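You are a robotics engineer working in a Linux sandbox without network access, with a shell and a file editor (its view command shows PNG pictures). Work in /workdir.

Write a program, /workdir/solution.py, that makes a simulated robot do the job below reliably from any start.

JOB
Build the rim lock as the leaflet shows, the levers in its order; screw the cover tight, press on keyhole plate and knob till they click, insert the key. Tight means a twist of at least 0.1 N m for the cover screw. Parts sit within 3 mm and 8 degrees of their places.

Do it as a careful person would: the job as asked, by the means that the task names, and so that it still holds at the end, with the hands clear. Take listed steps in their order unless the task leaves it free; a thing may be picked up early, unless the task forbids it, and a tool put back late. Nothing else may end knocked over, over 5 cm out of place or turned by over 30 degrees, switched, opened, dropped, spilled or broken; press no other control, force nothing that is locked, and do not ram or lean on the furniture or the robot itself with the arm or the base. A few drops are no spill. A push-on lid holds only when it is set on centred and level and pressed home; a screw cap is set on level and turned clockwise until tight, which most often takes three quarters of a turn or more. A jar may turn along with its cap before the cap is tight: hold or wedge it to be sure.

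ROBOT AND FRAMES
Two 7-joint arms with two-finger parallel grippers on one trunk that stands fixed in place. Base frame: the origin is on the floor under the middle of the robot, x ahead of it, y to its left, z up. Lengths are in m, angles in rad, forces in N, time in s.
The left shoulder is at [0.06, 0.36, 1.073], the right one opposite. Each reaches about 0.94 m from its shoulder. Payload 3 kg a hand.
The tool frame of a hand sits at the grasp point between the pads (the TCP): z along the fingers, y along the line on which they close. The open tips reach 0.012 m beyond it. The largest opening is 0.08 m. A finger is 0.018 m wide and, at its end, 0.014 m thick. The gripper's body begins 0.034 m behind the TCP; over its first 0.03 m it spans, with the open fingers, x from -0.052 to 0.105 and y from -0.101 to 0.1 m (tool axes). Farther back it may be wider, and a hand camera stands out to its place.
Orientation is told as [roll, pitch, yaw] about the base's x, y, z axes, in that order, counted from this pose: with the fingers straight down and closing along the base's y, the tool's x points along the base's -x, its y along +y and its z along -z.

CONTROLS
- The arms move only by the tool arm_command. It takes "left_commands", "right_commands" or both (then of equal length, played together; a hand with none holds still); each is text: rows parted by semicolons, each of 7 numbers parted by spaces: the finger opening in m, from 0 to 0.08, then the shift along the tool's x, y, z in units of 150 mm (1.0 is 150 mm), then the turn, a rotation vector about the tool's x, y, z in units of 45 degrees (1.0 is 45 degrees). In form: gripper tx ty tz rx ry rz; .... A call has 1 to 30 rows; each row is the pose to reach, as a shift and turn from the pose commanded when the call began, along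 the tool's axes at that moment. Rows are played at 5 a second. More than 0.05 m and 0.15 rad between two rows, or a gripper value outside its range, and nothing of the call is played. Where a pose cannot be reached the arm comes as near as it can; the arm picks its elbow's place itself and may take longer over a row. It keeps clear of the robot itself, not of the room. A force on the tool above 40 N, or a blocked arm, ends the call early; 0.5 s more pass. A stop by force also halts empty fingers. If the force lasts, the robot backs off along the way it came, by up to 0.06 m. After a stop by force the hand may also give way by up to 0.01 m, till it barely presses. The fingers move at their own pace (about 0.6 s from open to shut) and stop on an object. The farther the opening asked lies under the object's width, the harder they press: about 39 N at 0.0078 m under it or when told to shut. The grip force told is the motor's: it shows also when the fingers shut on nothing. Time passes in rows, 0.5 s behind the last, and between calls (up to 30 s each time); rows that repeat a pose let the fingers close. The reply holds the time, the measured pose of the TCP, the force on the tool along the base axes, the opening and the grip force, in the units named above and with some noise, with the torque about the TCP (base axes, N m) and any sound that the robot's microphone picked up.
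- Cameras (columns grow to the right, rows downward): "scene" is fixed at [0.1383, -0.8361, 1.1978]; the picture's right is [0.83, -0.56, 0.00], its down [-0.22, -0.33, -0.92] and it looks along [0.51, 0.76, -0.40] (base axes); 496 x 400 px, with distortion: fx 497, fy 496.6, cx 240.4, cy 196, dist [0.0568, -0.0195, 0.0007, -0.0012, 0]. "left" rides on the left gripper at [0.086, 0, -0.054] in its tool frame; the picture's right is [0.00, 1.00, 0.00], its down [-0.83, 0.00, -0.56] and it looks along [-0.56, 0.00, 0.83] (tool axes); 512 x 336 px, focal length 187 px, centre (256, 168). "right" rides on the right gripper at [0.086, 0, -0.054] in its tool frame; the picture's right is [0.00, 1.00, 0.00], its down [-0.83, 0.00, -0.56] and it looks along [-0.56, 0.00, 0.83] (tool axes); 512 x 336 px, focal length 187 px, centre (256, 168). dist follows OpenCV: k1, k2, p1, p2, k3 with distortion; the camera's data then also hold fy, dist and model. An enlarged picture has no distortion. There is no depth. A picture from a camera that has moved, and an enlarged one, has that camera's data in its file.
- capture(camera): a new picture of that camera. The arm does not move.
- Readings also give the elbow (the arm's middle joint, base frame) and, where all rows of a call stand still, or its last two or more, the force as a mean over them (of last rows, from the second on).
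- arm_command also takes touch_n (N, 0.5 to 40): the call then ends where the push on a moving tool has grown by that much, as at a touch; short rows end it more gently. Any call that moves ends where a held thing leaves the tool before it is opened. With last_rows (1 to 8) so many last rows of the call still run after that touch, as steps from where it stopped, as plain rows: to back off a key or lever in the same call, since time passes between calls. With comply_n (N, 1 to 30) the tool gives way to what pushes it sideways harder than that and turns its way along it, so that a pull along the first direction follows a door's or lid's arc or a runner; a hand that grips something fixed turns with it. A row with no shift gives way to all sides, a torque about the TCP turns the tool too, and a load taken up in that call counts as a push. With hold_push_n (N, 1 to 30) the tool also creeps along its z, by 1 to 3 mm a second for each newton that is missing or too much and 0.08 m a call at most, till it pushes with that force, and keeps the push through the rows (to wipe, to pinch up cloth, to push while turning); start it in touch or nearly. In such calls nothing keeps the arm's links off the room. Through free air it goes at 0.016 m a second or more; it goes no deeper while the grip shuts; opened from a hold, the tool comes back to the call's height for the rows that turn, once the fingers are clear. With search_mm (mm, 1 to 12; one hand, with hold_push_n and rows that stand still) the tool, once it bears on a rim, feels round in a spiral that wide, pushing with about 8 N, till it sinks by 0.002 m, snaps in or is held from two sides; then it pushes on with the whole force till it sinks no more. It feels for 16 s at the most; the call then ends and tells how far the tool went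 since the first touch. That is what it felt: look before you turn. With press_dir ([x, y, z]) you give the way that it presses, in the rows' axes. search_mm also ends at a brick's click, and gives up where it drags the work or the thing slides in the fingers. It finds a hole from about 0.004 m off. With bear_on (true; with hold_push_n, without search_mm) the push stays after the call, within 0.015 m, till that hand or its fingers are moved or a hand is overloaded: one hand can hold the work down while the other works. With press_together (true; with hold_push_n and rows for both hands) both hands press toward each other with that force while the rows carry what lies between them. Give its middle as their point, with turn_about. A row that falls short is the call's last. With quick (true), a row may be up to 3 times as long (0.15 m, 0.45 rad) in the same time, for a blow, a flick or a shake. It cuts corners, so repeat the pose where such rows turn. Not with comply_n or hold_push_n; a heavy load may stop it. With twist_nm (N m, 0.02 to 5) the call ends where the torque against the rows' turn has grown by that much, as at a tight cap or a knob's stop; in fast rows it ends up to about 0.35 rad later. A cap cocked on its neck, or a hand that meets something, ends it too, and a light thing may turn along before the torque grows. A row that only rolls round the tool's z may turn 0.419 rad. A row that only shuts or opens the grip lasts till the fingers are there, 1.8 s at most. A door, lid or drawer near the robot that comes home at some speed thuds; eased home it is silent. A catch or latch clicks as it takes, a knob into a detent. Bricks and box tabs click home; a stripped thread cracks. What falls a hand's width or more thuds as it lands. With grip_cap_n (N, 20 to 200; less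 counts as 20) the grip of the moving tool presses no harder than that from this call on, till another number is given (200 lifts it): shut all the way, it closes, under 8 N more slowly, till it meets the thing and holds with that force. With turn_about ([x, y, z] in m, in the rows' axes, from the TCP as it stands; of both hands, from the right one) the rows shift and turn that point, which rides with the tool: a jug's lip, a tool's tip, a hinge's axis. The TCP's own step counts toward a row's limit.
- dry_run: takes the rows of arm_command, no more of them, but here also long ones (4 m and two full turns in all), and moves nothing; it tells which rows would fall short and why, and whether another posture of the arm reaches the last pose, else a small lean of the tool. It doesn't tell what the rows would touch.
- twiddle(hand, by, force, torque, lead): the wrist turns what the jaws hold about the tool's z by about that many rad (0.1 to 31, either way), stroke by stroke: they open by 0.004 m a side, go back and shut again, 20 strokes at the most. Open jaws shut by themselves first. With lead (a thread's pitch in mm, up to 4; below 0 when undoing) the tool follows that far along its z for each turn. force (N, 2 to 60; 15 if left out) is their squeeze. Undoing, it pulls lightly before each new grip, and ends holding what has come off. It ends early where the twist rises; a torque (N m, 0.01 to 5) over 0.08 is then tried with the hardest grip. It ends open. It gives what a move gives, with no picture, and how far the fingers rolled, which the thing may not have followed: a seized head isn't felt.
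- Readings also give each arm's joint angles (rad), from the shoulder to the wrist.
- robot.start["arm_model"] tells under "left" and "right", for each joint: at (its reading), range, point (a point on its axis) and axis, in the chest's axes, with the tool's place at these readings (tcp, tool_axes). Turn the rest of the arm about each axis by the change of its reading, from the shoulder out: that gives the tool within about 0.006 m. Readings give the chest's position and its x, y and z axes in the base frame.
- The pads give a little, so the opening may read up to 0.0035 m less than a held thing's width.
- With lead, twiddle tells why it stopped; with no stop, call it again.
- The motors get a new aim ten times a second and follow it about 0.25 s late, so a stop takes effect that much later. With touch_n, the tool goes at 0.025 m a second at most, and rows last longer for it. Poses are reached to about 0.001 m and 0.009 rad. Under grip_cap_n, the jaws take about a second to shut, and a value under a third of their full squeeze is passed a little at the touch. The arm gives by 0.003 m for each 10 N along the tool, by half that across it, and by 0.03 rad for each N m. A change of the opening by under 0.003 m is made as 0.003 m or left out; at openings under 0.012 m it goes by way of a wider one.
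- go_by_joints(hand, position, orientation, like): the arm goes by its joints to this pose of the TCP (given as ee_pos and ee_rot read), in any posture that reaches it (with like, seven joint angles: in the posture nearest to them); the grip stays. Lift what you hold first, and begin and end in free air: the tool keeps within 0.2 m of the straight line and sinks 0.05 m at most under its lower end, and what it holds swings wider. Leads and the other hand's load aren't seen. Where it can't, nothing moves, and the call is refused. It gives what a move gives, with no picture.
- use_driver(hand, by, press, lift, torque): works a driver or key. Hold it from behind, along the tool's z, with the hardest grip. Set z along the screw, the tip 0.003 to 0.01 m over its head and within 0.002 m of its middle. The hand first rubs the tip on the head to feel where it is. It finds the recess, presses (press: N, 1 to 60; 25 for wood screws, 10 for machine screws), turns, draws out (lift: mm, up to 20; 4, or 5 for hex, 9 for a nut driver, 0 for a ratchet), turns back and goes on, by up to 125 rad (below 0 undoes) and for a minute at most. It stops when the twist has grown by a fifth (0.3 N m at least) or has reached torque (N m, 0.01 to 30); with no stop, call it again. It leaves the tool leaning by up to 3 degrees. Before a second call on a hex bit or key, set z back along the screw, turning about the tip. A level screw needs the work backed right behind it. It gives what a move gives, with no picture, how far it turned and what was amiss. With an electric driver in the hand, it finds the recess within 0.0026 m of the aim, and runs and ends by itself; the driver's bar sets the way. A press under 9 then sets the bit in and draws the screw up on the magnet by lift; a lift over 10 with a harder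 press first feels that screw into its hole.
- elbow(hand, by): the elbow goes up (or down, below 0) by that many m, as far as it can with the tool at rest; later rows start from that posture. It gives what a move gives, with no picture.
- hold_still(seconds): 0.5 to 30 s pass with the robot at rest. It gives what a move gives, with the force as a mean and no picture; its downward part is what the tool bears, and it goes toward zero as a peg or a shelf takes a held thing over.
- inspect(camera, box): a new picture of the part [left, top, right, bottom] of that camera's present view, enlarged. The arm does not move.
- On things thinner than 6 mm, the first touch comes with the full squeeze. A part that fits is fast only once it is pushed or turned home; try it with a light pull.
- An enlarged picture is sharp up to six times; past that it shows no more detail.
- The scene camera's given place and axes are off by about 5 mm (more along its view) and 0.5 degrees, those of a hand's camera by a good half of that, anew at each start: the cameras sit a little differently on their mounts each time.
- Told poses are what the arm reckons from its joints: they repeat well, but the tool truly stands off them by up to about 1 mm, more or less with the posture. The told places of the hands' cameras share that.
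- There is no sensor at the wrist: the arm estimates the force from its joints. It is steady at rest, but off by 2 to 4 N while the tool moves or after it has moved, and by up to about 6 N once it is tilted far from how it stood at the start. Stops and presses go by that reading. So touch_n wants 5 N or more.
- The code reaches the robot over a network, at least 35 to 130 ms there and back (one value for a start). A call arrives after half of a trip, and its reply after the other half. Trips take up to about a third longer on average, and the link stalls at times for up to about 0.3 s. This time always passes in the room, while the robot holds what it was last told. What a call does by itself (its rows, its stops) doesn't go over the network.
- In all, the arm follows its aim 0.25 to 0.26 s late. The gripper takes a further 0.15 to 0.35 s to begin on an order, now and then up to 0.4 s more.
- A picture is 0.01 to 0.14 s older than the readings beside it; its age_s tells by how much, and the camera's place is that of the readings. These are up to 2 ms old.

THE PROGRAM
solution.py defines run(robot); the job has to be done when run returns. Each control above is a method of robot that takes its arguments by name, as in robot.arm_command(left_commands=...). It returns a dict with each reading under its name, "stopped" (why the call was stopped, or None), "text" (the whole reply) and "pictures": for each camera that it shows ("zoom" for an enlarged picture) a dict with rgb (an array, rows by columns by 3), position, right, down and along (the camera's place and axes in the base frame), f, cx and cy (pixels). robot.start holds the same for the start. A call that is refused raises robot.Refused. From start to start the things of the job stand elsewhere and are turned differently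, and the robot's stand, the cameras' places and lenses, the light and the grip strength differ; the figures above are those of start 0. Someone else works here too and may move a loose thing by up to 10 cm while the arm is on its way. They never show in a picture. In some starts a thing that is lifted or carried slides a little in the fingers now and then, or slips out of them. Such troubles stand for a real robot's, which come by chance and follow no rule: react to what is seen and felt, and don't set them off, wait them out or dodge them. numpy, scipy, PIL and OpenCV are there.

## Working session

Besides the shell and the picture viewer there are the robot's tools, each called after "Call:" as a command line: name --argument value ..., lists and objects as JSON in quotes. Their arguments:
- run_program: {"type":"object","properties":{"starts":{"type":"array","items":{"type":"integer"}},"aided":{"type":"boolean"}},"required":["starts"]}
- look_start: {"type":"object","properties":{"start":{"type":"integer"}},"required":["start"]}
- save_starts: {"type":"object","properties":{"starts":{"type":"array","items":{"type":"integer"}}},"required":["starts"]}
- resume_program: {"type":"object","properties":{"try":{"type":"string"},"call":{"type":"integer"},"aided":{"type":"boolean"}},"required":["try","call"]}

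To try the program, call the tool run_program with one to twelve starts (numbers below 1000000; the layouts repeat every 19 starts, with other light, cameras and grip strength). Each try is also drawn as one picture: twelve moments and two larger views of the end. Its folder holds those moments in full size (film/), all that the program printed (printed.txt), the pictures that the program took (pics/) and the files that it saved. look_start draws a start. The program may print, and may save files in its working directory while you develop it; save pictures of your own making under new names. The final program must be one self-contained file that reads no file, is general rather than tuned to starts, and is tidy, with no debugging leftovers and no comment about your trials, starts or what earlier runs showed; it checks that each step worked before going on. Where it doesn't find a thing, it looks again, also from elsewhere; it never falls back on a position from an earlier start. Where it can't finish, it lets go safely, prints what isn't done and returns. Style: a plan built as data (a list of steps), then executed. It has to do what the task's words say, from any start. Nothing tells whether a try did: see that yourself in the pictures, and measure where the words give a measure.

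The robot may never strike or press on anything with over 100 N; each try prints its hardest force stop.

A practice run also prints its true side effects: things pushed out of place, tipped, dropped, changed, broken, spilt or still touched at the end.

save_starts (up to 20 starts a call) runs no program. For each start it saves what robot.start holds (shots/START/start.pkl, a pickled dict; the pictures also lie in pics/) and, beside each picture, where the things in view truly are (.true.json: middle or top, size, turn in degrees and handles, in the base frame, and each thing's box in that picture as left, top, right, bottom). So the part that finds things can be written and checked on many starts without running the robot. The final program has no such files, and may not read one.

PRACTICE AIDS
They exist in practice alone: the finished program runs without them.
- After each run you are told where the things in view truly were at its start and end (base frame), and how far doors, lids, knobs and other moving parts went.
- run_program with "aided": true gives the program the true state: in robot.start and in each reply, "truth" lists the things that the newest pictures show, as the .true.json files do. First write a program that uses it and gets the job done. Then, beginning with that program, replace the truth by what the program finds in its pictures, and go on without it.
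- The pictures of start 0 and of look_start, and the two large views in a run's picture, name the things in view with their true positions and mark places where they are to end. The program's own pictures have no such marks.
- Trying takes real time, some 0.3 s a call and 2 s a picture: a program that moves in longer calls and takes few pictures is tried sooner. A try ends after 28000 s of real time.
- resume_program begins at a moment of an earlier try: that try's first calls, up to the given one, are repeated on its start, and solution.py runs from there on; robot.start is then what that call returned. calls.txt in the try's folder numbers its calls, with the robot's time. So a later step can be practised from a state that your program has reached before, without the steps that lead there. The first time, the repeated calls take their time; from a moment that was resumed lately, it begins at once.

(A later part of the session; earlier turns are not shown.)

```bash
cd /workdir && ls && wc -l src/*.py && cat dev.py && cat w/x_dev.py
```

```text
build.py
dev.py
pics
runs
shots
solution.py
src
start0
w
  248 src/a_geometry.py
  288 src/b_models.py
  235 src/c_vision.py
  180 src/d_arm.py
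  172 src/e_bench.py
  162 src/f_lookout.py
  246 src/g_locksmith.py
   27 src/h_plan.py
 1558 total
#!/usr/bin/env python3
"""usage: dev.py STOP [try step] [extra.py]: builds a dev solution.py; prints the call to resume at"""
import sys,pickle,zlib,base64,subprocess,glob
a=sys.argv[1:]; extra=[x for x in a if x.endswith('.py')]; a=[x for x in a if x not in extra]; st=''
if len(a)>1:
    raw=open(glob.glob(f'/workdir/runs/{a[1]}*')[0]+'/state%02d.pkl'%int(a[2]),'rb').read(); st=base64.b64encode(zlib.compress(raw)).decode(); print('resume',glob.glob(f'/workdir/runs/{a[1]}*')[0].split('/')[-1],'call',pickle.loads(raw)['n'])
open('/workdir/w/x_cfg.py','w').write(f'STOP={a[0]}\nKEEP=True\nSTATE="{st}"\n')
subprocess.run(['python3','/workdir/build.py','/workdir/w/x_cfg.py','/workdir/w/x_dev.py',*extra])
import pickle,time,base64,zlib
np.set_printoptions(suppress=True,linewidth=200,precision=2)
LOG=open('log.txt','w')
def log(*a): print(*a,file=LOG,flush=True)
class Counting:
    def __init__(s,r,n): s.r,s.n,s.start,s.truth=r,n,r.start,{}; s.Refused=r.Refused
    def __getattr__(s,k):
        f=getattr(s.r,k)
        def g(**kw):
            o=f(**kw); s.n+=1
            for t in (o.get('truth') or []): s.truth[t['name']]=t
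            if k not in('inspect','capture'):
                h='left' if 'left_commands' in kw or kw.get('hand')=='left' else 'right'
                extra=[l for l in o['text'].split('\n') if not re.match(r'(t:|left_|right_|chest|\w+ joints allow)',l)]
                log('  #%d %s %s rows=%d %s p=%s w=%.1f F=%s %s %s'%(s.n,k[:7],h[0],kw.get(h+'_commands','').count(';')+1,{a:b for a,b in kw.items() if 'commands' not in a} or '',np.array(o[h+'_ee_pos'])*1e3,o[h+'_gripper_width']*1e3,np.array(o[h+'_wrist_force']).round(1),'',' | '.join(extra)[:300]))
            return o
        return g
import re
NF=[0]; _bf=best_fit
def best_fit(pictures,shape,guesses,doubt,**o):
    f=_bf(pictures,shape,guesses,doubt,**o); name=next((n for n,k in KINDS.items() if k.shape is shape),'x').split()[-1]; NF[0]+=1
    d=to_vector(inverse(guesses[0])@f.pose)
    log('  fit%d %s %s p=%s yaw %.1f tilt %.1f share %.2f n %d d0=%s %s'%(NF[0],sys._getframe(2).f_code.co_name,name,f.pose[:3,3],yaw_of(f.pose),tilt_of(f.pose),f.share,f.count,d[:3],np.degrees(d[3:])))
    ims=[]
    for p in pictures:
        im=np.ascontiguousarray((255*(p.rgb[:,:,::-1]/255.)**0.75).astype(np.uint8))
        for q in p.project(apply(f.pose,p.edges_of(shape,f.pose)[0])): cv2.circle(im,tuple((q*8).round().astype(int)),5,(0,0,255),-1,cv2.LINE_AA,3)
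        ims.append(cv2.resize(im,(int(336*im.shape[1]/im.shape[0]),336),interpolation=cv2.INTER_AREA))
    cv2.imwrite('fit%03d.jpg'%NF[0],np.hstack(ims))
    if KEEP: pickle.dump(dict(name=name,pics=[dict(rgb=cv2.imencode('.png',p.rgb)[1],f=p.focal,c=p.centre,camera=p.camera,blockers=[(next((n for n,k in KINDS.items() if k.shape is s),'PALM' if s is PALM else 'FINGER'),T) for s,T in p.blockers]) for p in pictures],guesses=guesses,doubt=doubt,o=o,pose=f.pose),open('fit%03d.pkl'%NF[0],'wb'))
    return f
import sys
def snapshot(w,i):
    w.right.read(w.robot.hold_still(seconds=0.5))
    st=dict(i=i,n=w.robot.n,loose=w.bench.loose,built=w.bench.built,order=w.lever_order,arms=[{k:getattr(a,k) for k in('aim','opening','correction','offset')} for a in(w.left,w.right)])
    pickle.dump(st,open('state%02d.pkl'%i,'wb'))
def restore(w,st):
    w.bench.loose.update(st['loose']); w.bench.built.update(st['built']); w.lever_order=st['order']
    for a,d in zip((w.left,w.right),st['arms']): a.__dict__.update(d); a.read(w.robot.start); np.abs(a.aim-a.pose).max()>2 and print("REPLAY OFF",(a.aim-a.pose)[:3,3])
def run(robot):
    st=pickle.loads(zlib.decompress(base64.b64decode(STATE))) if STATE else None
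    w=Locksmith(Counting(robot,st['n'] if st else 0))
    if st: restore(w,st)
    i=st['i'] if st else 0; t0=time.time()
    while i<STOP:
        if w.lever_order: w.seats=seats(w.lever_order)
        steps=[('take_stock',),('read_leaflet',),('draw_near','rack',(-26,44,0)),('draw_near','case',(26,54,0))]+[('fit',n) for n in w.seats]
        if i>=len(steps): break
        log('STEP',i,steps[i][:2])
        for k in range(2):
            try: getattr(w,steps[i][0])(*steps[i][1:]); break
            except Setback as e: print('step',i,'SETBACK',e); log('SETBACK',e)
        else: break
        if steps[i][0]=='fit':
            d=to_vector(inverse(w.seats[steps[i][1]].pose)@w.bench.built[steps[i][1]]); print(i,steps[i][1],d[:3],np.degrees(d[3:]),round(time.time()-t0))
        i+=1; snapshot(w,i)
    print('stopped before',i,round(time.time()-t0),'s')
```

```bash
cd /workdir && cat src/a_geometry.py src/b_models.py
```

```text
from dataclasses import dataclass
from itertools import islice, permutations, product

import cv2
import numpy as np
from scipy.spatial import ConvexHull
from scipy.spatial.transform import Rotation

# ----------------------------------------------------------------------------
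# Poses (4 x 4 matrices; lengths in mm, angles in degrees unless named otherwise)
# ----------------------------------------------------------------------------


def pose(position=(0, 0, 0), rotation=None):
    matrix = np.eye(4)
    matrix[:3, 3] = position
    if rotation is not None:
        matrix[:3, :3] = rotation
    return matrix


def shift(x=0.0, y=0.0, z=0.0):
    return pose((x, y, z))


def turn(axis, degrees):
    return pose(rotation=Rotation.from_euler(axis, degrees, degrees=True).as_matrix())


def flat(x, y, z, yaw=0.0):
    return shift(x, y, z) @ turn("z", yaw)


def lifted(matrix, height):
    return shift(z=height) @ matrix


def inverse(matrix):
    return pose(-matrix[:3, :3].T @ matrix[:3, 3], matrix[:3, :3].T)


def apply(matrix, points):
    return np.asarray(points, float) @ matrix[:3, :3].T + matrix[:3, 3]


def from_vector(vector):
    """The pose of a shift (mm) and a rotation vector (rad)."""
    return pose(vector[:3], Rotation.from_rotvec(vector[3:]).as_matrix())


def to_vector(matrix):
    return np.r_[matrix[:3, 3], Rotation.from_matrix(matrix[:3, :3]).as_rotvec()]


def yaw_of(matrix):
    return np.degrees(np.arctan2(matrix[1, 0], matrix[0, 0]))


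def tilt_of(matrix):
    return np.degrees(np.arccos(np.clip(matrix[2, 2], -1, 1)))


def wrap(degrees, period=360.0):
    return (degrees + period / 2) % period - period / 2


def upright(tool):
    """The tool's pose with its lean taken out, so that it points straight down."""
    axis = np.cross(tool[:3, 2], (0, 0, -1))
    angle = np.arccos(np.clip(-tool[2, 2], -1, 1))
    return pose(tool[:3, 3], Rotation.from_rotvec(angle * unit(axis)).as_matrix() @ tool[:3, :3])


def unit(vectors):
    return vectors / np.maximum(np.linalg.norm(vectors, axis=-1, keepdims=True), 1e-9)


# ----------------------------------------------------------------------------
# Shapes: unions of convex solids, with lines drawn on their faces
# ----------------------------------------------------------------------------


def at_height(outline, z):
    return np.c_[np.asarray(outline, float), np.full(len(outline), float(z))]


def rectangle(x0, x1, y0, y1):
    return np.array([(x0, y0), (x1, y0), (x1, y1), (x0, y1)], float)


def arc(x, y, radius, start=0.0, end=360.0, count=24):
    angles = np.radians(np.linspace(start, end, count, endpoint=abs(end - start) < 360))
    return np.c_[x + radius * np.cos(angles), y + radius * np.sin(angles)]


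def prism(outline, z0, z1):
    return np.vstack([at_height(outline, z0), at_height(outline, z1)])


def box(x0, x1, y0, y1, z0, z1):
    return prism(rectangle(x0, x1, y0, y1), z0, z1)


def lathe(x, y, profile, count=24):
    """An upright round solid from (radius, height) pairs."""
    return np.vstack([at_height(arc(x, y, radius, count=count), z) for radius, z in profile])


def rounded(x0, x1, y0, y1, radius, count=6):
    return np.vstack([arc(x1 - radius, y1 - radius, radius, 0, 90, count),
                      arc(x0 + radius, y1 - radius, radius, 90, 180, count),
                      arc(x0 + radius, y0 + radius, radius, 180, 270, count),
                      arc(x1 - radius, y0 + radius, radius, 270, 360, count)])


def soft_box(x0, x1, y0, y1, z0, z1, radius):
    """A box with all edges rounded."""
    rings = []
    for angle in np.radians([0, 30, 60, 90]):
        inset, rise = radius * (1 - np.cos(angle)), radius * np.sin(angle)
        outline = rounded(x0 + inset, x1 - inset, y0 + inset, y1 - inset, radius - inset, 4)
        rings.append(prism(outline, z0 + radius - rise, z1 - radius + rise))
    return np.vstack(rings)


def loop(points, facing=(0.0, 0.0, 1.0)):
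    """A closed line on a face: its points, and the way the face looks at each."""
    points = np.vstack([points, points[0]])
    return points, np.tile(facing, (len(points), 1))


def opening(outline, z0, z1):
    """The two rims of a hole through a plate."""
    return [loop(at_height(outline, z1)), loop(at_height(outline, z0), (0.0, 0.0, -1.0))]


class Shape:
    """Convex solids that show edges, lines on their faces, and solids that only hide."""

    CREASE = np.cos(np.radians(50))

    def __init__(self, solids=(), lines=(), blanks=(), spacing=1.0):
        self.makings, self.volumes = (solids, lines, blanks), [*solids, *blanks]
        self.planes, self.bounds = [], []
        edges, offset = [], 0
        for index, corners in enumerate(self.volumes):
            hull = ConvexHull(corners)
            self.planes.append(np.unique(hull.equations.round(5), axis=0))
            middle = (corners.min(0) + corners.max(0)) / 2
            self.bounds.append((middle, np.linalg.norm(corners - middle, axis=1).max()))
            if index < len(solids):
                edges += self._hull_edges(hull, offset)
                offset += len(corners)
        for points, facing in lines:
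            edges += [(offset + i, offset + i + 1, facing[i], facing[i], True)
                      for i in range(len(points) - 1)]
            offset += len(points)
        corners = np.vstack([*solids, *(points for points, _ in lines), *blanks])
        self.middle = (corners.min(0) + corners.max(0)) / 2
        self.radius = np.linalg.norm(corners - self.middle, axis=1).max()
        self.corners = corners[ConvexHull(corners).vertices]
        self._sample(corners, edges, spacing)

    @classmethod
    def joined(cls, placed):
        """One shape from several (shape, pose) pairs."""
        solids, lines, blanks = [], [], []
        for shape, place in placed:
            solids += [apply(place, solid) for solid in shape.makings[0]]
            lines += [(apply(place, points), facing @ place[:3, :3].T) for points, facing in shape.makings[1]]
            blanks += [apply(place, blank) for blank in shape.makings[2]]
        return cls(solids, lines, blanks)

    def _hull_edges(self, hull, offset):
        edges = []
        for face, (triangle, neighbours) in enumerate(zip(hull.simplices, hull.neighbors)):
            for k, other in enumerate(neighbours):
                left, right = hull.equations[face, :3], hull.equations[other, :3]
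                if face < other and left @ right < 0.9995:
                    edges.append((offset + triangle[k - 1], offset + triangle[k - 2],
                                  left, right, left @ right < self.CREASE))
        return edges

    def _sample(self, corners, edges, spacing):
        rows = []
        for a, b, left, right, crease in edges:
            length = np.linalg.norm(corners[a] - corners[b])
            count = int(np.clip(round(length / spacing), 1, 12 + length / (4 * spacing)))
            rows += [(a, b, (i + 0.5) / count, crease, *left, *right) for i in range(count)]
        rows = np.array(rows, float).reshape(-1, 10)
        first, second = (corners[rows[:, i].astype(int)] for i in (0, 1))
        points = first + rows[:, 2:3] * (second - first)
        real = ~self.contains(points, -0.08)
        for face, other in ((rows[:, 4:7], rows[:, 7:10]), (rows[:, 7:10], rows[:, 4:7])):
            beyond = points + 0.2 * unit(other - (other * face).sum(1, keepdims=True) * face)
            goes_on = self.contains(beyond - 0.03 * face) & ~self.contains(beyond + 0.03 * face)
            real &= ~(goes_on & ((other * face).sum(1) < self.CREASE))
        rows = rows[real]
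        self.points, self.tangents = points[real], unit(second - first)[real]
        self.crease, self.left, self.right = rows[:, 3] > 0, rows[:, 4:7], rows[:, 7:10]

    def contains(self, points, margin=0.0):
        inside = np.zeros(len(points), bool)
        for planes, (middle, radius) in zip(self.planes, self.bounds):
            near = np.flatnonzero(((points - middle) ** 2).sum(1) < (radius + 2 * abs(margin)) ** 2)
            if len(near):
                inside[near] |= (points[near] @ planes[:, :3].T + planes[:, 3]).max(1) < margin
        return inside

    def hides(self, points, eye, margin=-0.08):
        """Which of the points lie behind this shape, seen from the eye (all in its frame)."""
        hidden = np.zeros(len(points), bool)
        rays = eye - points
        lengths = np.maximum((rays ** 2).sum(1), 1e-9)

        def passes(middle, radius):
            nearest = np.clip(((middle - points) * rays).sum(1) / lengths, 0, 1)
            miss = points + nearest[:, None] * rays - middle
            return (miss ** 2).sum(1) < (radius + abs(margin)) ** 2

        if not passes(self.middle, self.radius).any():
            return hidden
        for planes, bound in zip(self.planes, self.bounds):
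            near = np.flatnonzero(passes(*bound) & ~hidden)
            if not len(near):
                continue
            height = points[near] @ planes[:, :3].T + planes[:, 3] - margin
            rate = rays[near] @ planes[:, :3].T
            rate[np.abs(rate) < 1e-9] = 1e-9
            crossing = -height / rate
            enter = np.where(rate < 0, crossing, 0).max(1, initial=0)
            leave = np.where(rate > 0, crossing, 1).min(1, initial=1)
            hidden[near] = enter < leave
        return hidden

    def seen_from(self, eye):
        """Indices of the edge points that show from the eye (in this shape's frame)."""
        sight = eye - self.points
        left, right = (sight * self.left).sum(1) > 0, (sight * self.right).sum(1) > 0
        shown = np.flatnonzero((left != right) | (self.crease & left))
        return shown[~self.hides(self.points[shown], eye)]

    def skin(self, spacing):
        """Points on the edges and just under the faces."""
        low, high = self.corners.min(0), self.corners.max(0)
        axes = [np.linspace(a, b, int((b - a) / spacing) + 2) for a, b in zip(low, high)]
        points = np.stack(np.meshgrid(*axes), -1).reshape(-1, 3)
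        return np.vstack([self.points, points[self.contains(points, 0.01) & ~self.contains(points, -0.9 * spacing)]])
from a_geometry import *

# ----------------------------------------------------------------------------
# The hand
# ----------------------------------------------------------------------------

DOWN = pose(rotation=np.diag([-1.0, 1.0, -1.0]))
MOUNT = shift(86.1, 0, -53.6) @ turn("y", -34.21) @ turn("z", 90)
TIP_REACH, TIP_HALF, TIP_RADIUS = 12.2, 8.8, 4.45


def make_finger():
    """A finger in the tool's axes; y counts outward from its pad, which has crossed grooves."""
    def slab(outline, y, side):
        return np.c_[side * outline[:, 0], np.full(len(outline), y), outline[:, 1]]

    def tip(x, z):
        corner = arc(TIP_HALF - TIP_RADIUS, TIP_REACH - TIP_RADIUS, TIP_RADIUS, 0, 90, 5)
        return np.vstack([[(x, z), (TIP_HALF, z)], corner, [(x, TIP_REACH)]])

    solids = []
    for side in (-1, 1):
        solids.append(np.vstack([slab(tip(2.16, 5.68), 0.06, side), slab(tip(0, 3.52), 1.6, side)]))
        solids.append(np.vstack([slab(rectangle(2.16, TIP_HALF, -5.33, 1.36), 0.06, side),
                                 slab(rectangle(0, TIP_HALF, -5.33, 3.52), 1.6, side)]))
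    for z, depths in ((-5.33, (1.6, 9.65)), (-5.82, (9.65, 14.45))):
        solids.append(np.vstack([slab(tip(0, z), y, side) for y in depths for side in (-1, 1)]))
    solids.append(np.vstack([at_height(rectangle(-9.06, 9.06, 8.16, 15.62), -5.82),
                             at_height(rectangle(-10.46, 10.46, 18.52, 26.4), -24)]))
    return Shape(solids)


def make_palm():
    """The gripper's body with the box on its back, the camera on its stalk, and the wrist."""
    def across(outline, half):
        return np.array([(x, y, z) for x, z in outline for y in (-half, half)], float)

    body = [box(-18, 18, -95, 95, -40, -34), box(-21, 21, -101, 101, -60, -40), box(-32, 32, -104, 104, -105, -90)]
    return Shape([np.vstack(body), box(-52, -20, -17, 17, -86, -44), lathe(0, 0, [(50, -150), (50, -100)]),
                  across([(92, -45), (73, -59), (92, -84), (111, -70)], 14),
                  across([(80, -62), (85, -75), (30, -105), (25, -92)], 8)], spacing=2.0)


FINGER = make_finger()
PALM = make_palm()
FINGER_SKIN = Shape([box(-TIP_HALF, TIP_HALF, 0, 14.45, -5.8, TIP_REACH), FINGER.volumes[-1]]).skin(1.6)
PALM_SKIN = PALM.skin(4.0)


def fingers_at(tool, width):
    return [(FINGER, tool @ turn("z", side) @ shift(y=width / 2)) for side in (0, 180)]


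def finger_points(width):
    return np.vstack([apply(place, FINGER_SKIN) for _, place in fingers_at(np.eye(4), width)])


# ----------------------------------------------------------------------------
# The lock's parts and what they lie on; each has its origin in its underside
# ----------------------------------------------------------------------------

TABLE = 740.0
FLOOR, RIM, LID = 3.0, 24.0, 27.0
PIVOT, HUB, KEYWAY = (-22, -14), (-50, 38), (10, -38)
SCREW_POSTS = ((52, -41), (-62, -40))


def pin(x, y, radius, z0, z1, taper=1.8):
    return lathe(x, y, [(radius, z0), (radius, z1 - taper), (radius - taper / 2.1, z1)], 16)


def keyhole(x, y):
    return np.vstack([arc(x, y, 3.55, -55, 235, 16), [(x - 2.05, y - 13), (x + 2.05, y - 13)]])


def make_case():
    walls = [(-78, -75, -56, 56), (-75, 75, -56, -53), (-75, 21.4, 53, 56), (30.6, 75, 53, 56),
             (75, 78, -56, -26.6), (75, 78, -1.4, 11.4), (75, 78, 32.6, 56)]
    solids = [box(-78, 78, -56, 56, 0, FLOOR), box(21.4, 30.6, 53, 56, FLOOR, 8),
              box(-45, -42, 16, 28, FLOOR, 10)]
    solids += [box(*wall, FLOOR, RIM) for wall in walls]
    solids += [pin(*at, 2.8, FLOOR, 30, 2.0) for at in (PIVOT, (62, 44))]
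    solids += [pin(14, y, 2, FLOOR, 12) for y in (15.5, 28.5)]
    solids += [pin(*arc(*HUB, 11.4, angle, angle, 1)[0], 2, FLOOR, 9) for angle in (45, 135, 215, 325)]
    solids += [lathe(*at, [(6.5, FLOOR), (6.5, RIM)]) for at in SCREW_POSTS]
    solids += [box(x - 1.4, x + 1.4, y - 1.2, y + 1.2, FLOOR, 8)
               for x in (-39.5, -17.5) for y in (16.25, 27.75)]
    holes = [(arc(*at, 2.5), RIM) for at in SCREW_POSTS] + [(arc(*KEYWAY, 3.5), FLOOR)]
    return Shape(solids, [loop(at_height(*hole)) for hole in holes], spacing=1.5)


def make_follower():
    return Shape([lathe(0, 0, [(9, 0), (9, 20)]), box(-4, 4, -20, -7, 0, 8), pin(0, -16, 2, 8, 17)],
                 opening(rectangle(-4.3, 4.3, -4.3, 4.3), 0, 20))


def make_latch():
    head = [(50, -10), (80, -10), (89, 7), (89, 10), (50, 10)]
    return Shape([box(-14, 50, -4, 4, 0, 8), prism(head, 0, 19), box(69.6, 74.4, 10, 14.8, 0, 19),
                  pin(-8, 0, 2, 8, 17)])


def make_snib():
    return Shape([box(-8, 8, -10, -2, 0, 20), box(-4, 4, -2, 3, 6, 20), soft_box(-8, 8, 3, 10, 0, 20, 2)])


def make_spring():
    """A coil along x with closed ends: both flanks of its wire, round a core for its body."""
    def wire(along, angle):
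        outward = np.c_[np.zeros_like(angle), np.cos(angle), np.sin(angle)]
        return [(np.outer(along + flank, (1, 0, 0)) + 3.55 * outward + (0, 0, 4), outward)
                for flank in (-0.55, 0.55)]

    along, circle = np.linspace(-12, 12, 97), np.linspace(0, 2 * np.pi, 17)
    lines = wire(along, 2 * np.pi * (along / 3 - 0.25))
    lines += wire(np.full(17, -12.9), circle) + wire(np.full(17, 12.9), circle)
    core = apply(shift(z=4) @ turn("y", 90), lathe(0, 0, [(3.3, -12.3), (3.3, 12.3)], 12))
    return Shape(lines=lines, blanks=[core])


def make_bolt():
    return Shape([box(-42, 48, -9, 9, 0, 3), box(48, 78, -12, 12, 0, 20), pin(14, 0, 2.15, 3, 20)],
                 opening(rectangle(-38, -18.9, -3.1, 3.1), 0, 3))


def make_link():
    return Shape([prism(np.vstack([arc(21, 0, 6, -90, 90, 9), arc(-21, 0, 6, 90, 270, 9)]), 0, 4)],
                 opening(arc(21, 0, 2.5, count=16), 0, 4) + opening(arc(-21, 0, 2.5, count=16), 0, 4))


def make_lever():
    heel = np.vstack([arc(0, 0, 8, 108, 252, 9), [(14, -13), (25, -13), (25, 13), (14, 13)]])
    toe = [(39, -13), (52, -13), (62, -8.5), (62, 9), (57, 13), (39, 13)]
    holes = (arc(0, 0, 3.1, count=16), rectangle(33.3, 38.7, -3.1, 3.1), rectangle(47.1, 53, -3.1, 3.1))
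    return Shape([prism(heel, 0, 3), box(25, 39, -10, 13, 0, 3), prism(toe, 0, 3)],
                 [rim for hole in holes for rim in opening(hole, 0, 3)]
                 + [loop(at_height([(6, -9.7), (6, 9.7)], 3)), loop(at_height([(25, -13), (25, 13)], 3))])


def make_cover():
    holes = [arc(*at, 3.3) for at in (PIVOT, (62, 44), *SCREW_POSTS)] + [arc(*HUB, 6.55), keyhole(*KEYWAY)]
    return Shape([prism(rounded(-78, 78, -56, 56, 1.5, 3), 0, 3), box(-14, 34, -3, 10.5, 3, 13)]
                 + [pin(KEYWAY[0] + x, KEYWAY[1], 1.5, 3, 6.5, 1.2) for x in (-9, 9)],
                 [rim for hole in holes for rim in opening(hole, 0, 3)], spacing=1.5)


def make_screw():
    return Shape([lathe(0, 0, [(2.2, 0), (2.2, 11)], 16), lathe(0, 0, [(5.5, 11), (5.5, 13.7), (4.4, 15)])],
                 [loop(at_height(arc(0, 0, 2.9), 15))], spacing=0.7)


def make_plate():
    holes = (keyhole(0, 0), arc(-9, 0, 1.95, count=12), arc(9, 0, 1.95, count=12))
    return Shape([prism(rounded(-14, 14, -17, 11, 8), 0, 6)],
                 [rim for hole in holes for rim in opening(hole, 0, 6)])


def make_rose():
    return Shape([lathe(0, 0, [(17, 0), (17, 6.2), (14.5, 8.2), (10, 9)], 32)], opening(arc(0, 0, 6.15), 0, 9))


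def make_key():
    def standing(outline, x):
        return np.c_[np.full(len(outline), x), outline]

    bow = np.vstack([standing(arc(0, 63.5, 13), x) for x in (-2.25, 2.25)])
    return Shape([lathe(0, 0, [(3, 0), (3, 52)], 16), bow, box(-1.5, 1.5, -12, -2, 4, 18)],
                 [loop(standing(arc(0, 63.5, 6.4), 2.25 * side), (side, 0.0, 0.0)) for side in (-1, 1)])


def make_knob():
    angles = np.radians([-70, -55, -40, -27, -13, 0, 13, 27, 40, 55, 70, 85])
    return Shape([lathe(0, 0, [(9.7, 0), (9.7, 18)]),
                  lathe(0, 0, zip(23.2 * np.cos(angles), 30 + 15.5 * np.sin(angles)), 32)], spacing=2.0)


def make_rack():
    solids = [box(-55, 55, -218.5, 71, 0, 8), box(-50, 50, -140, -104, 8, 30), box(-50, 50, -194, -170, 8, 20)]
    cradle = [box(x - 28, x - 24, y + 42.4, y + 45.6, 8, 20) for x in (-10, 10) for y in (-6.1, 6.1)]
    return Shape(solids, blanks=cradle, spacing=2.0)


def make_screwdriver():
    def round_bar(profile):
        return apply(shift(-90, 0, 14.5) @ turn("y", 90), lathe(0, 0, profile, 16))

    return Shape([round_bar([(7, 1), (13, 5), (16.5, 14), (16.5, 58), (12, 85)]),
                  round_bar([(12, 85), (13, 98), (10, 105), (5, 107)]),
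                  round_bar([(2.8, 107), (2.8, 194), (1, 198)])], spacing=2.0)


LEANING = turn("y", 30) @ turn("z", -90) @ turn("x", 90)
LEVER_ICONS = ((120, 257, 0), (187, 257, 0), (-147.7, 169.3, 0), (-80.7, 169.3, 0), (-13.7, 169.3, 0))


def make_leaflet():
    """The sheet as it leans; LEANING maps its face (x to the right, y upward) to its foot."""
    strips = [apply(LEANING, box(-210, 210, y, y + 9, -4, -0.2)) for y in range(-4, 297, 9)]
    frames = [rectangle(-210, 210, -4.5, 297), rectangle(-201, 201, 3.7, 265.7), rectangle(-201, 201, 90.5, 178.5),
              rectangle(-134, 134, 90.5, 265.7), rectangle(-67, 67, 3.7, 265.7)]
    lines = [loop(apply(LEANING, at_height(frame, 0)), LEANING[:3, 2]) for frame in frames]
    return Shape(lines=lines, blanks=strips, spacing=3.0)


@dataclass
class Grip:
    """Where the pads go, in the part's frame.

    They close along the direction `across` (degrees), reach down to the height `tips` and are
    centred on (x, y) at the height `level`. The hand may lean by `least` to `most` degrees.
    """
    x: float
    y: float
    across: float
    width: float
    tips: float
    level: float
    most: int = 21
    least: int = 0
    round: bool = False

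    def leans(self):
        return [lean for lean in range(-self.most, self.most + 1, 3) if abs(lean) >= self.least]

    def tool(self, flip, lean):
        """The tool's pose in the part's frame; it leans about the closing direction, camera up."""
        angle, depth = np.radians(max(abs(lean), 1e-6)), self.level - self.tips
        chord = min(2 * TIP_HALF / np.cos(angle), 2 * depth / np.sin(2 * angle))
        side = 1 if lean >= 0 else -1
        corner = side * (chord / 2 - depth * np.tan(angle))
        return (flat(self.x, self.y, self.tips, self.across - 90 + flip) @ DOWN
                @ shift(x=-corner) @ turn("y", lean) @ shift(side * TIP_HALF, 0, -TIP_REACH))


@dataclass
class Kind:
    """A kind of thing, carried by its `grips` and slid by its `handles`.

    It looks alike every `period` degrees of yaw (0: at any yaw).
    """
    shape: Shape
    period: float = 360.0
    grips: tuple = ()
    handles: tuple = ()

    def alike(self, place):
        """All the poses that are the same as this one."""
        return [place @ turn("z", yaw) for yaw in np.arange(0, 360, self.period or 15)]


def round_pin(x, width, tips, level):
    return tuple(Grip(x, 0, across, width, tips, level, 33, round=True) for across in range(0, 180, 15))


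LEVER_COLOURS = ("red", "yellow", "green", "blue", "white")
LEVER = Kind(make_lever(), 360, (Grip(20, 0, 90, 26, 0.6, 3, 6),))
SCREW = Kind(make_screw(), 0, (Grip(0, 0, 0, 11, 11.4, 14, 9, round=True),))
KINDS = {
    "case": Kind(make_case(), handles=tuple(Grip(x, -54.5, 90, 3, 12, 20) for x in (12, -8, -28))),
    "follower": Kind(make_follower(), 360, (Grip(0, 0, 0, 18, 9, 16, round=True),)),
    "latch": Kind(make_latch(), 360, (Grip(69.5, 3.5, 0, 39, 9, 16),),
                  (Grip(69.5, 0, 0, 39, 4, 14, 33), *round_pin(-8, 4, 8.7, 16))),
    "snib": Kind(make_snib(), 360, (Grip(0, 0, 90, 20, 10, 16),)),
    "spring": Kind(make_spring(), 180, (Grip(0, 0, 90, 8, 1.5, 5.3, 18, 18),)),
    "bolt": Kind(make_bolt(), 360, (Grip(63, 0, 0, 30, 6, 15),), round_pin(14, 4.3, 4.5, 15)),
    "link": Kind(make_link(), 180, (Grip(0, 0, 90, 12, -1.5, 3, 9), Grip(0, 0, 90, 12, 0.6, 4, 9))),
    **{f"{colour} lever": LEVER for colour in LEVER_COLOURS},
    "cover": Kind(make_cover(), 360, (Grip(0, 3.75, 90, 13.5, 4, 10), Grip(10, 3.75, 0, 48, 4, 10))),
    "first screw": SCREW,
    "second screw": SCREW,
    "spindle": Kind(Shape([box(-4, 4, -4, 4, 0, 50)]), 90, (Grip(0, 0, 0, 8, 36, 43),)),
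    "keyhole plate": Kind(make_plate(), 360, (Grip(0, 0, 0, 28, 1.2, 5, 12), Grip(0, -3, 90, 28, 1.2, 5, 12))),
    "rose": Kind(make_rose(), 0, (Grip(0, 0, 0, 34, 0.8, 5, 12, round=True),)),
    "key": Kind(make_key(), 360, (Grip(0, 0, 0, 4.5, 54, 63),)),
    "knob": Kind(make_knob(), 90, (Grip(0, 0, 0, 46.4, 21.3, 30, round=True),)),
    "rack": Kind(make_rack(), handles=(Grip(0, -182, 90, 24, 11, 17),)),
    "tray": Kind(Shape([box(-102, 102, -85, 85, 0, 8)], spacing=2.0), 180),
    "mat": Kind(Shape([box(-104, 104, -81, 81, 0, 3)], spacing=2.0), 180),
    "screwdriver": Kind(make_screwdriver()),
    "leaflet": Kind(make_leaflet()),
}

RACK_PLACES = {
    "knob": flat(-30, -54, 8), "link": flat(0, 0, 16), "keyhole plate": flat(34, -50.8, 16),
    "snib": flat(30, 44.2, 8), "spring": flat(-26, 44, 15), "spindle": flat(-36.4, -122, 8),
    "key": flat(36, -117.8, 8) @ turn("x", 3),
    "first screw": flat(36, -182, 9), "second screw": flat(-36, -182, 9),
}
```

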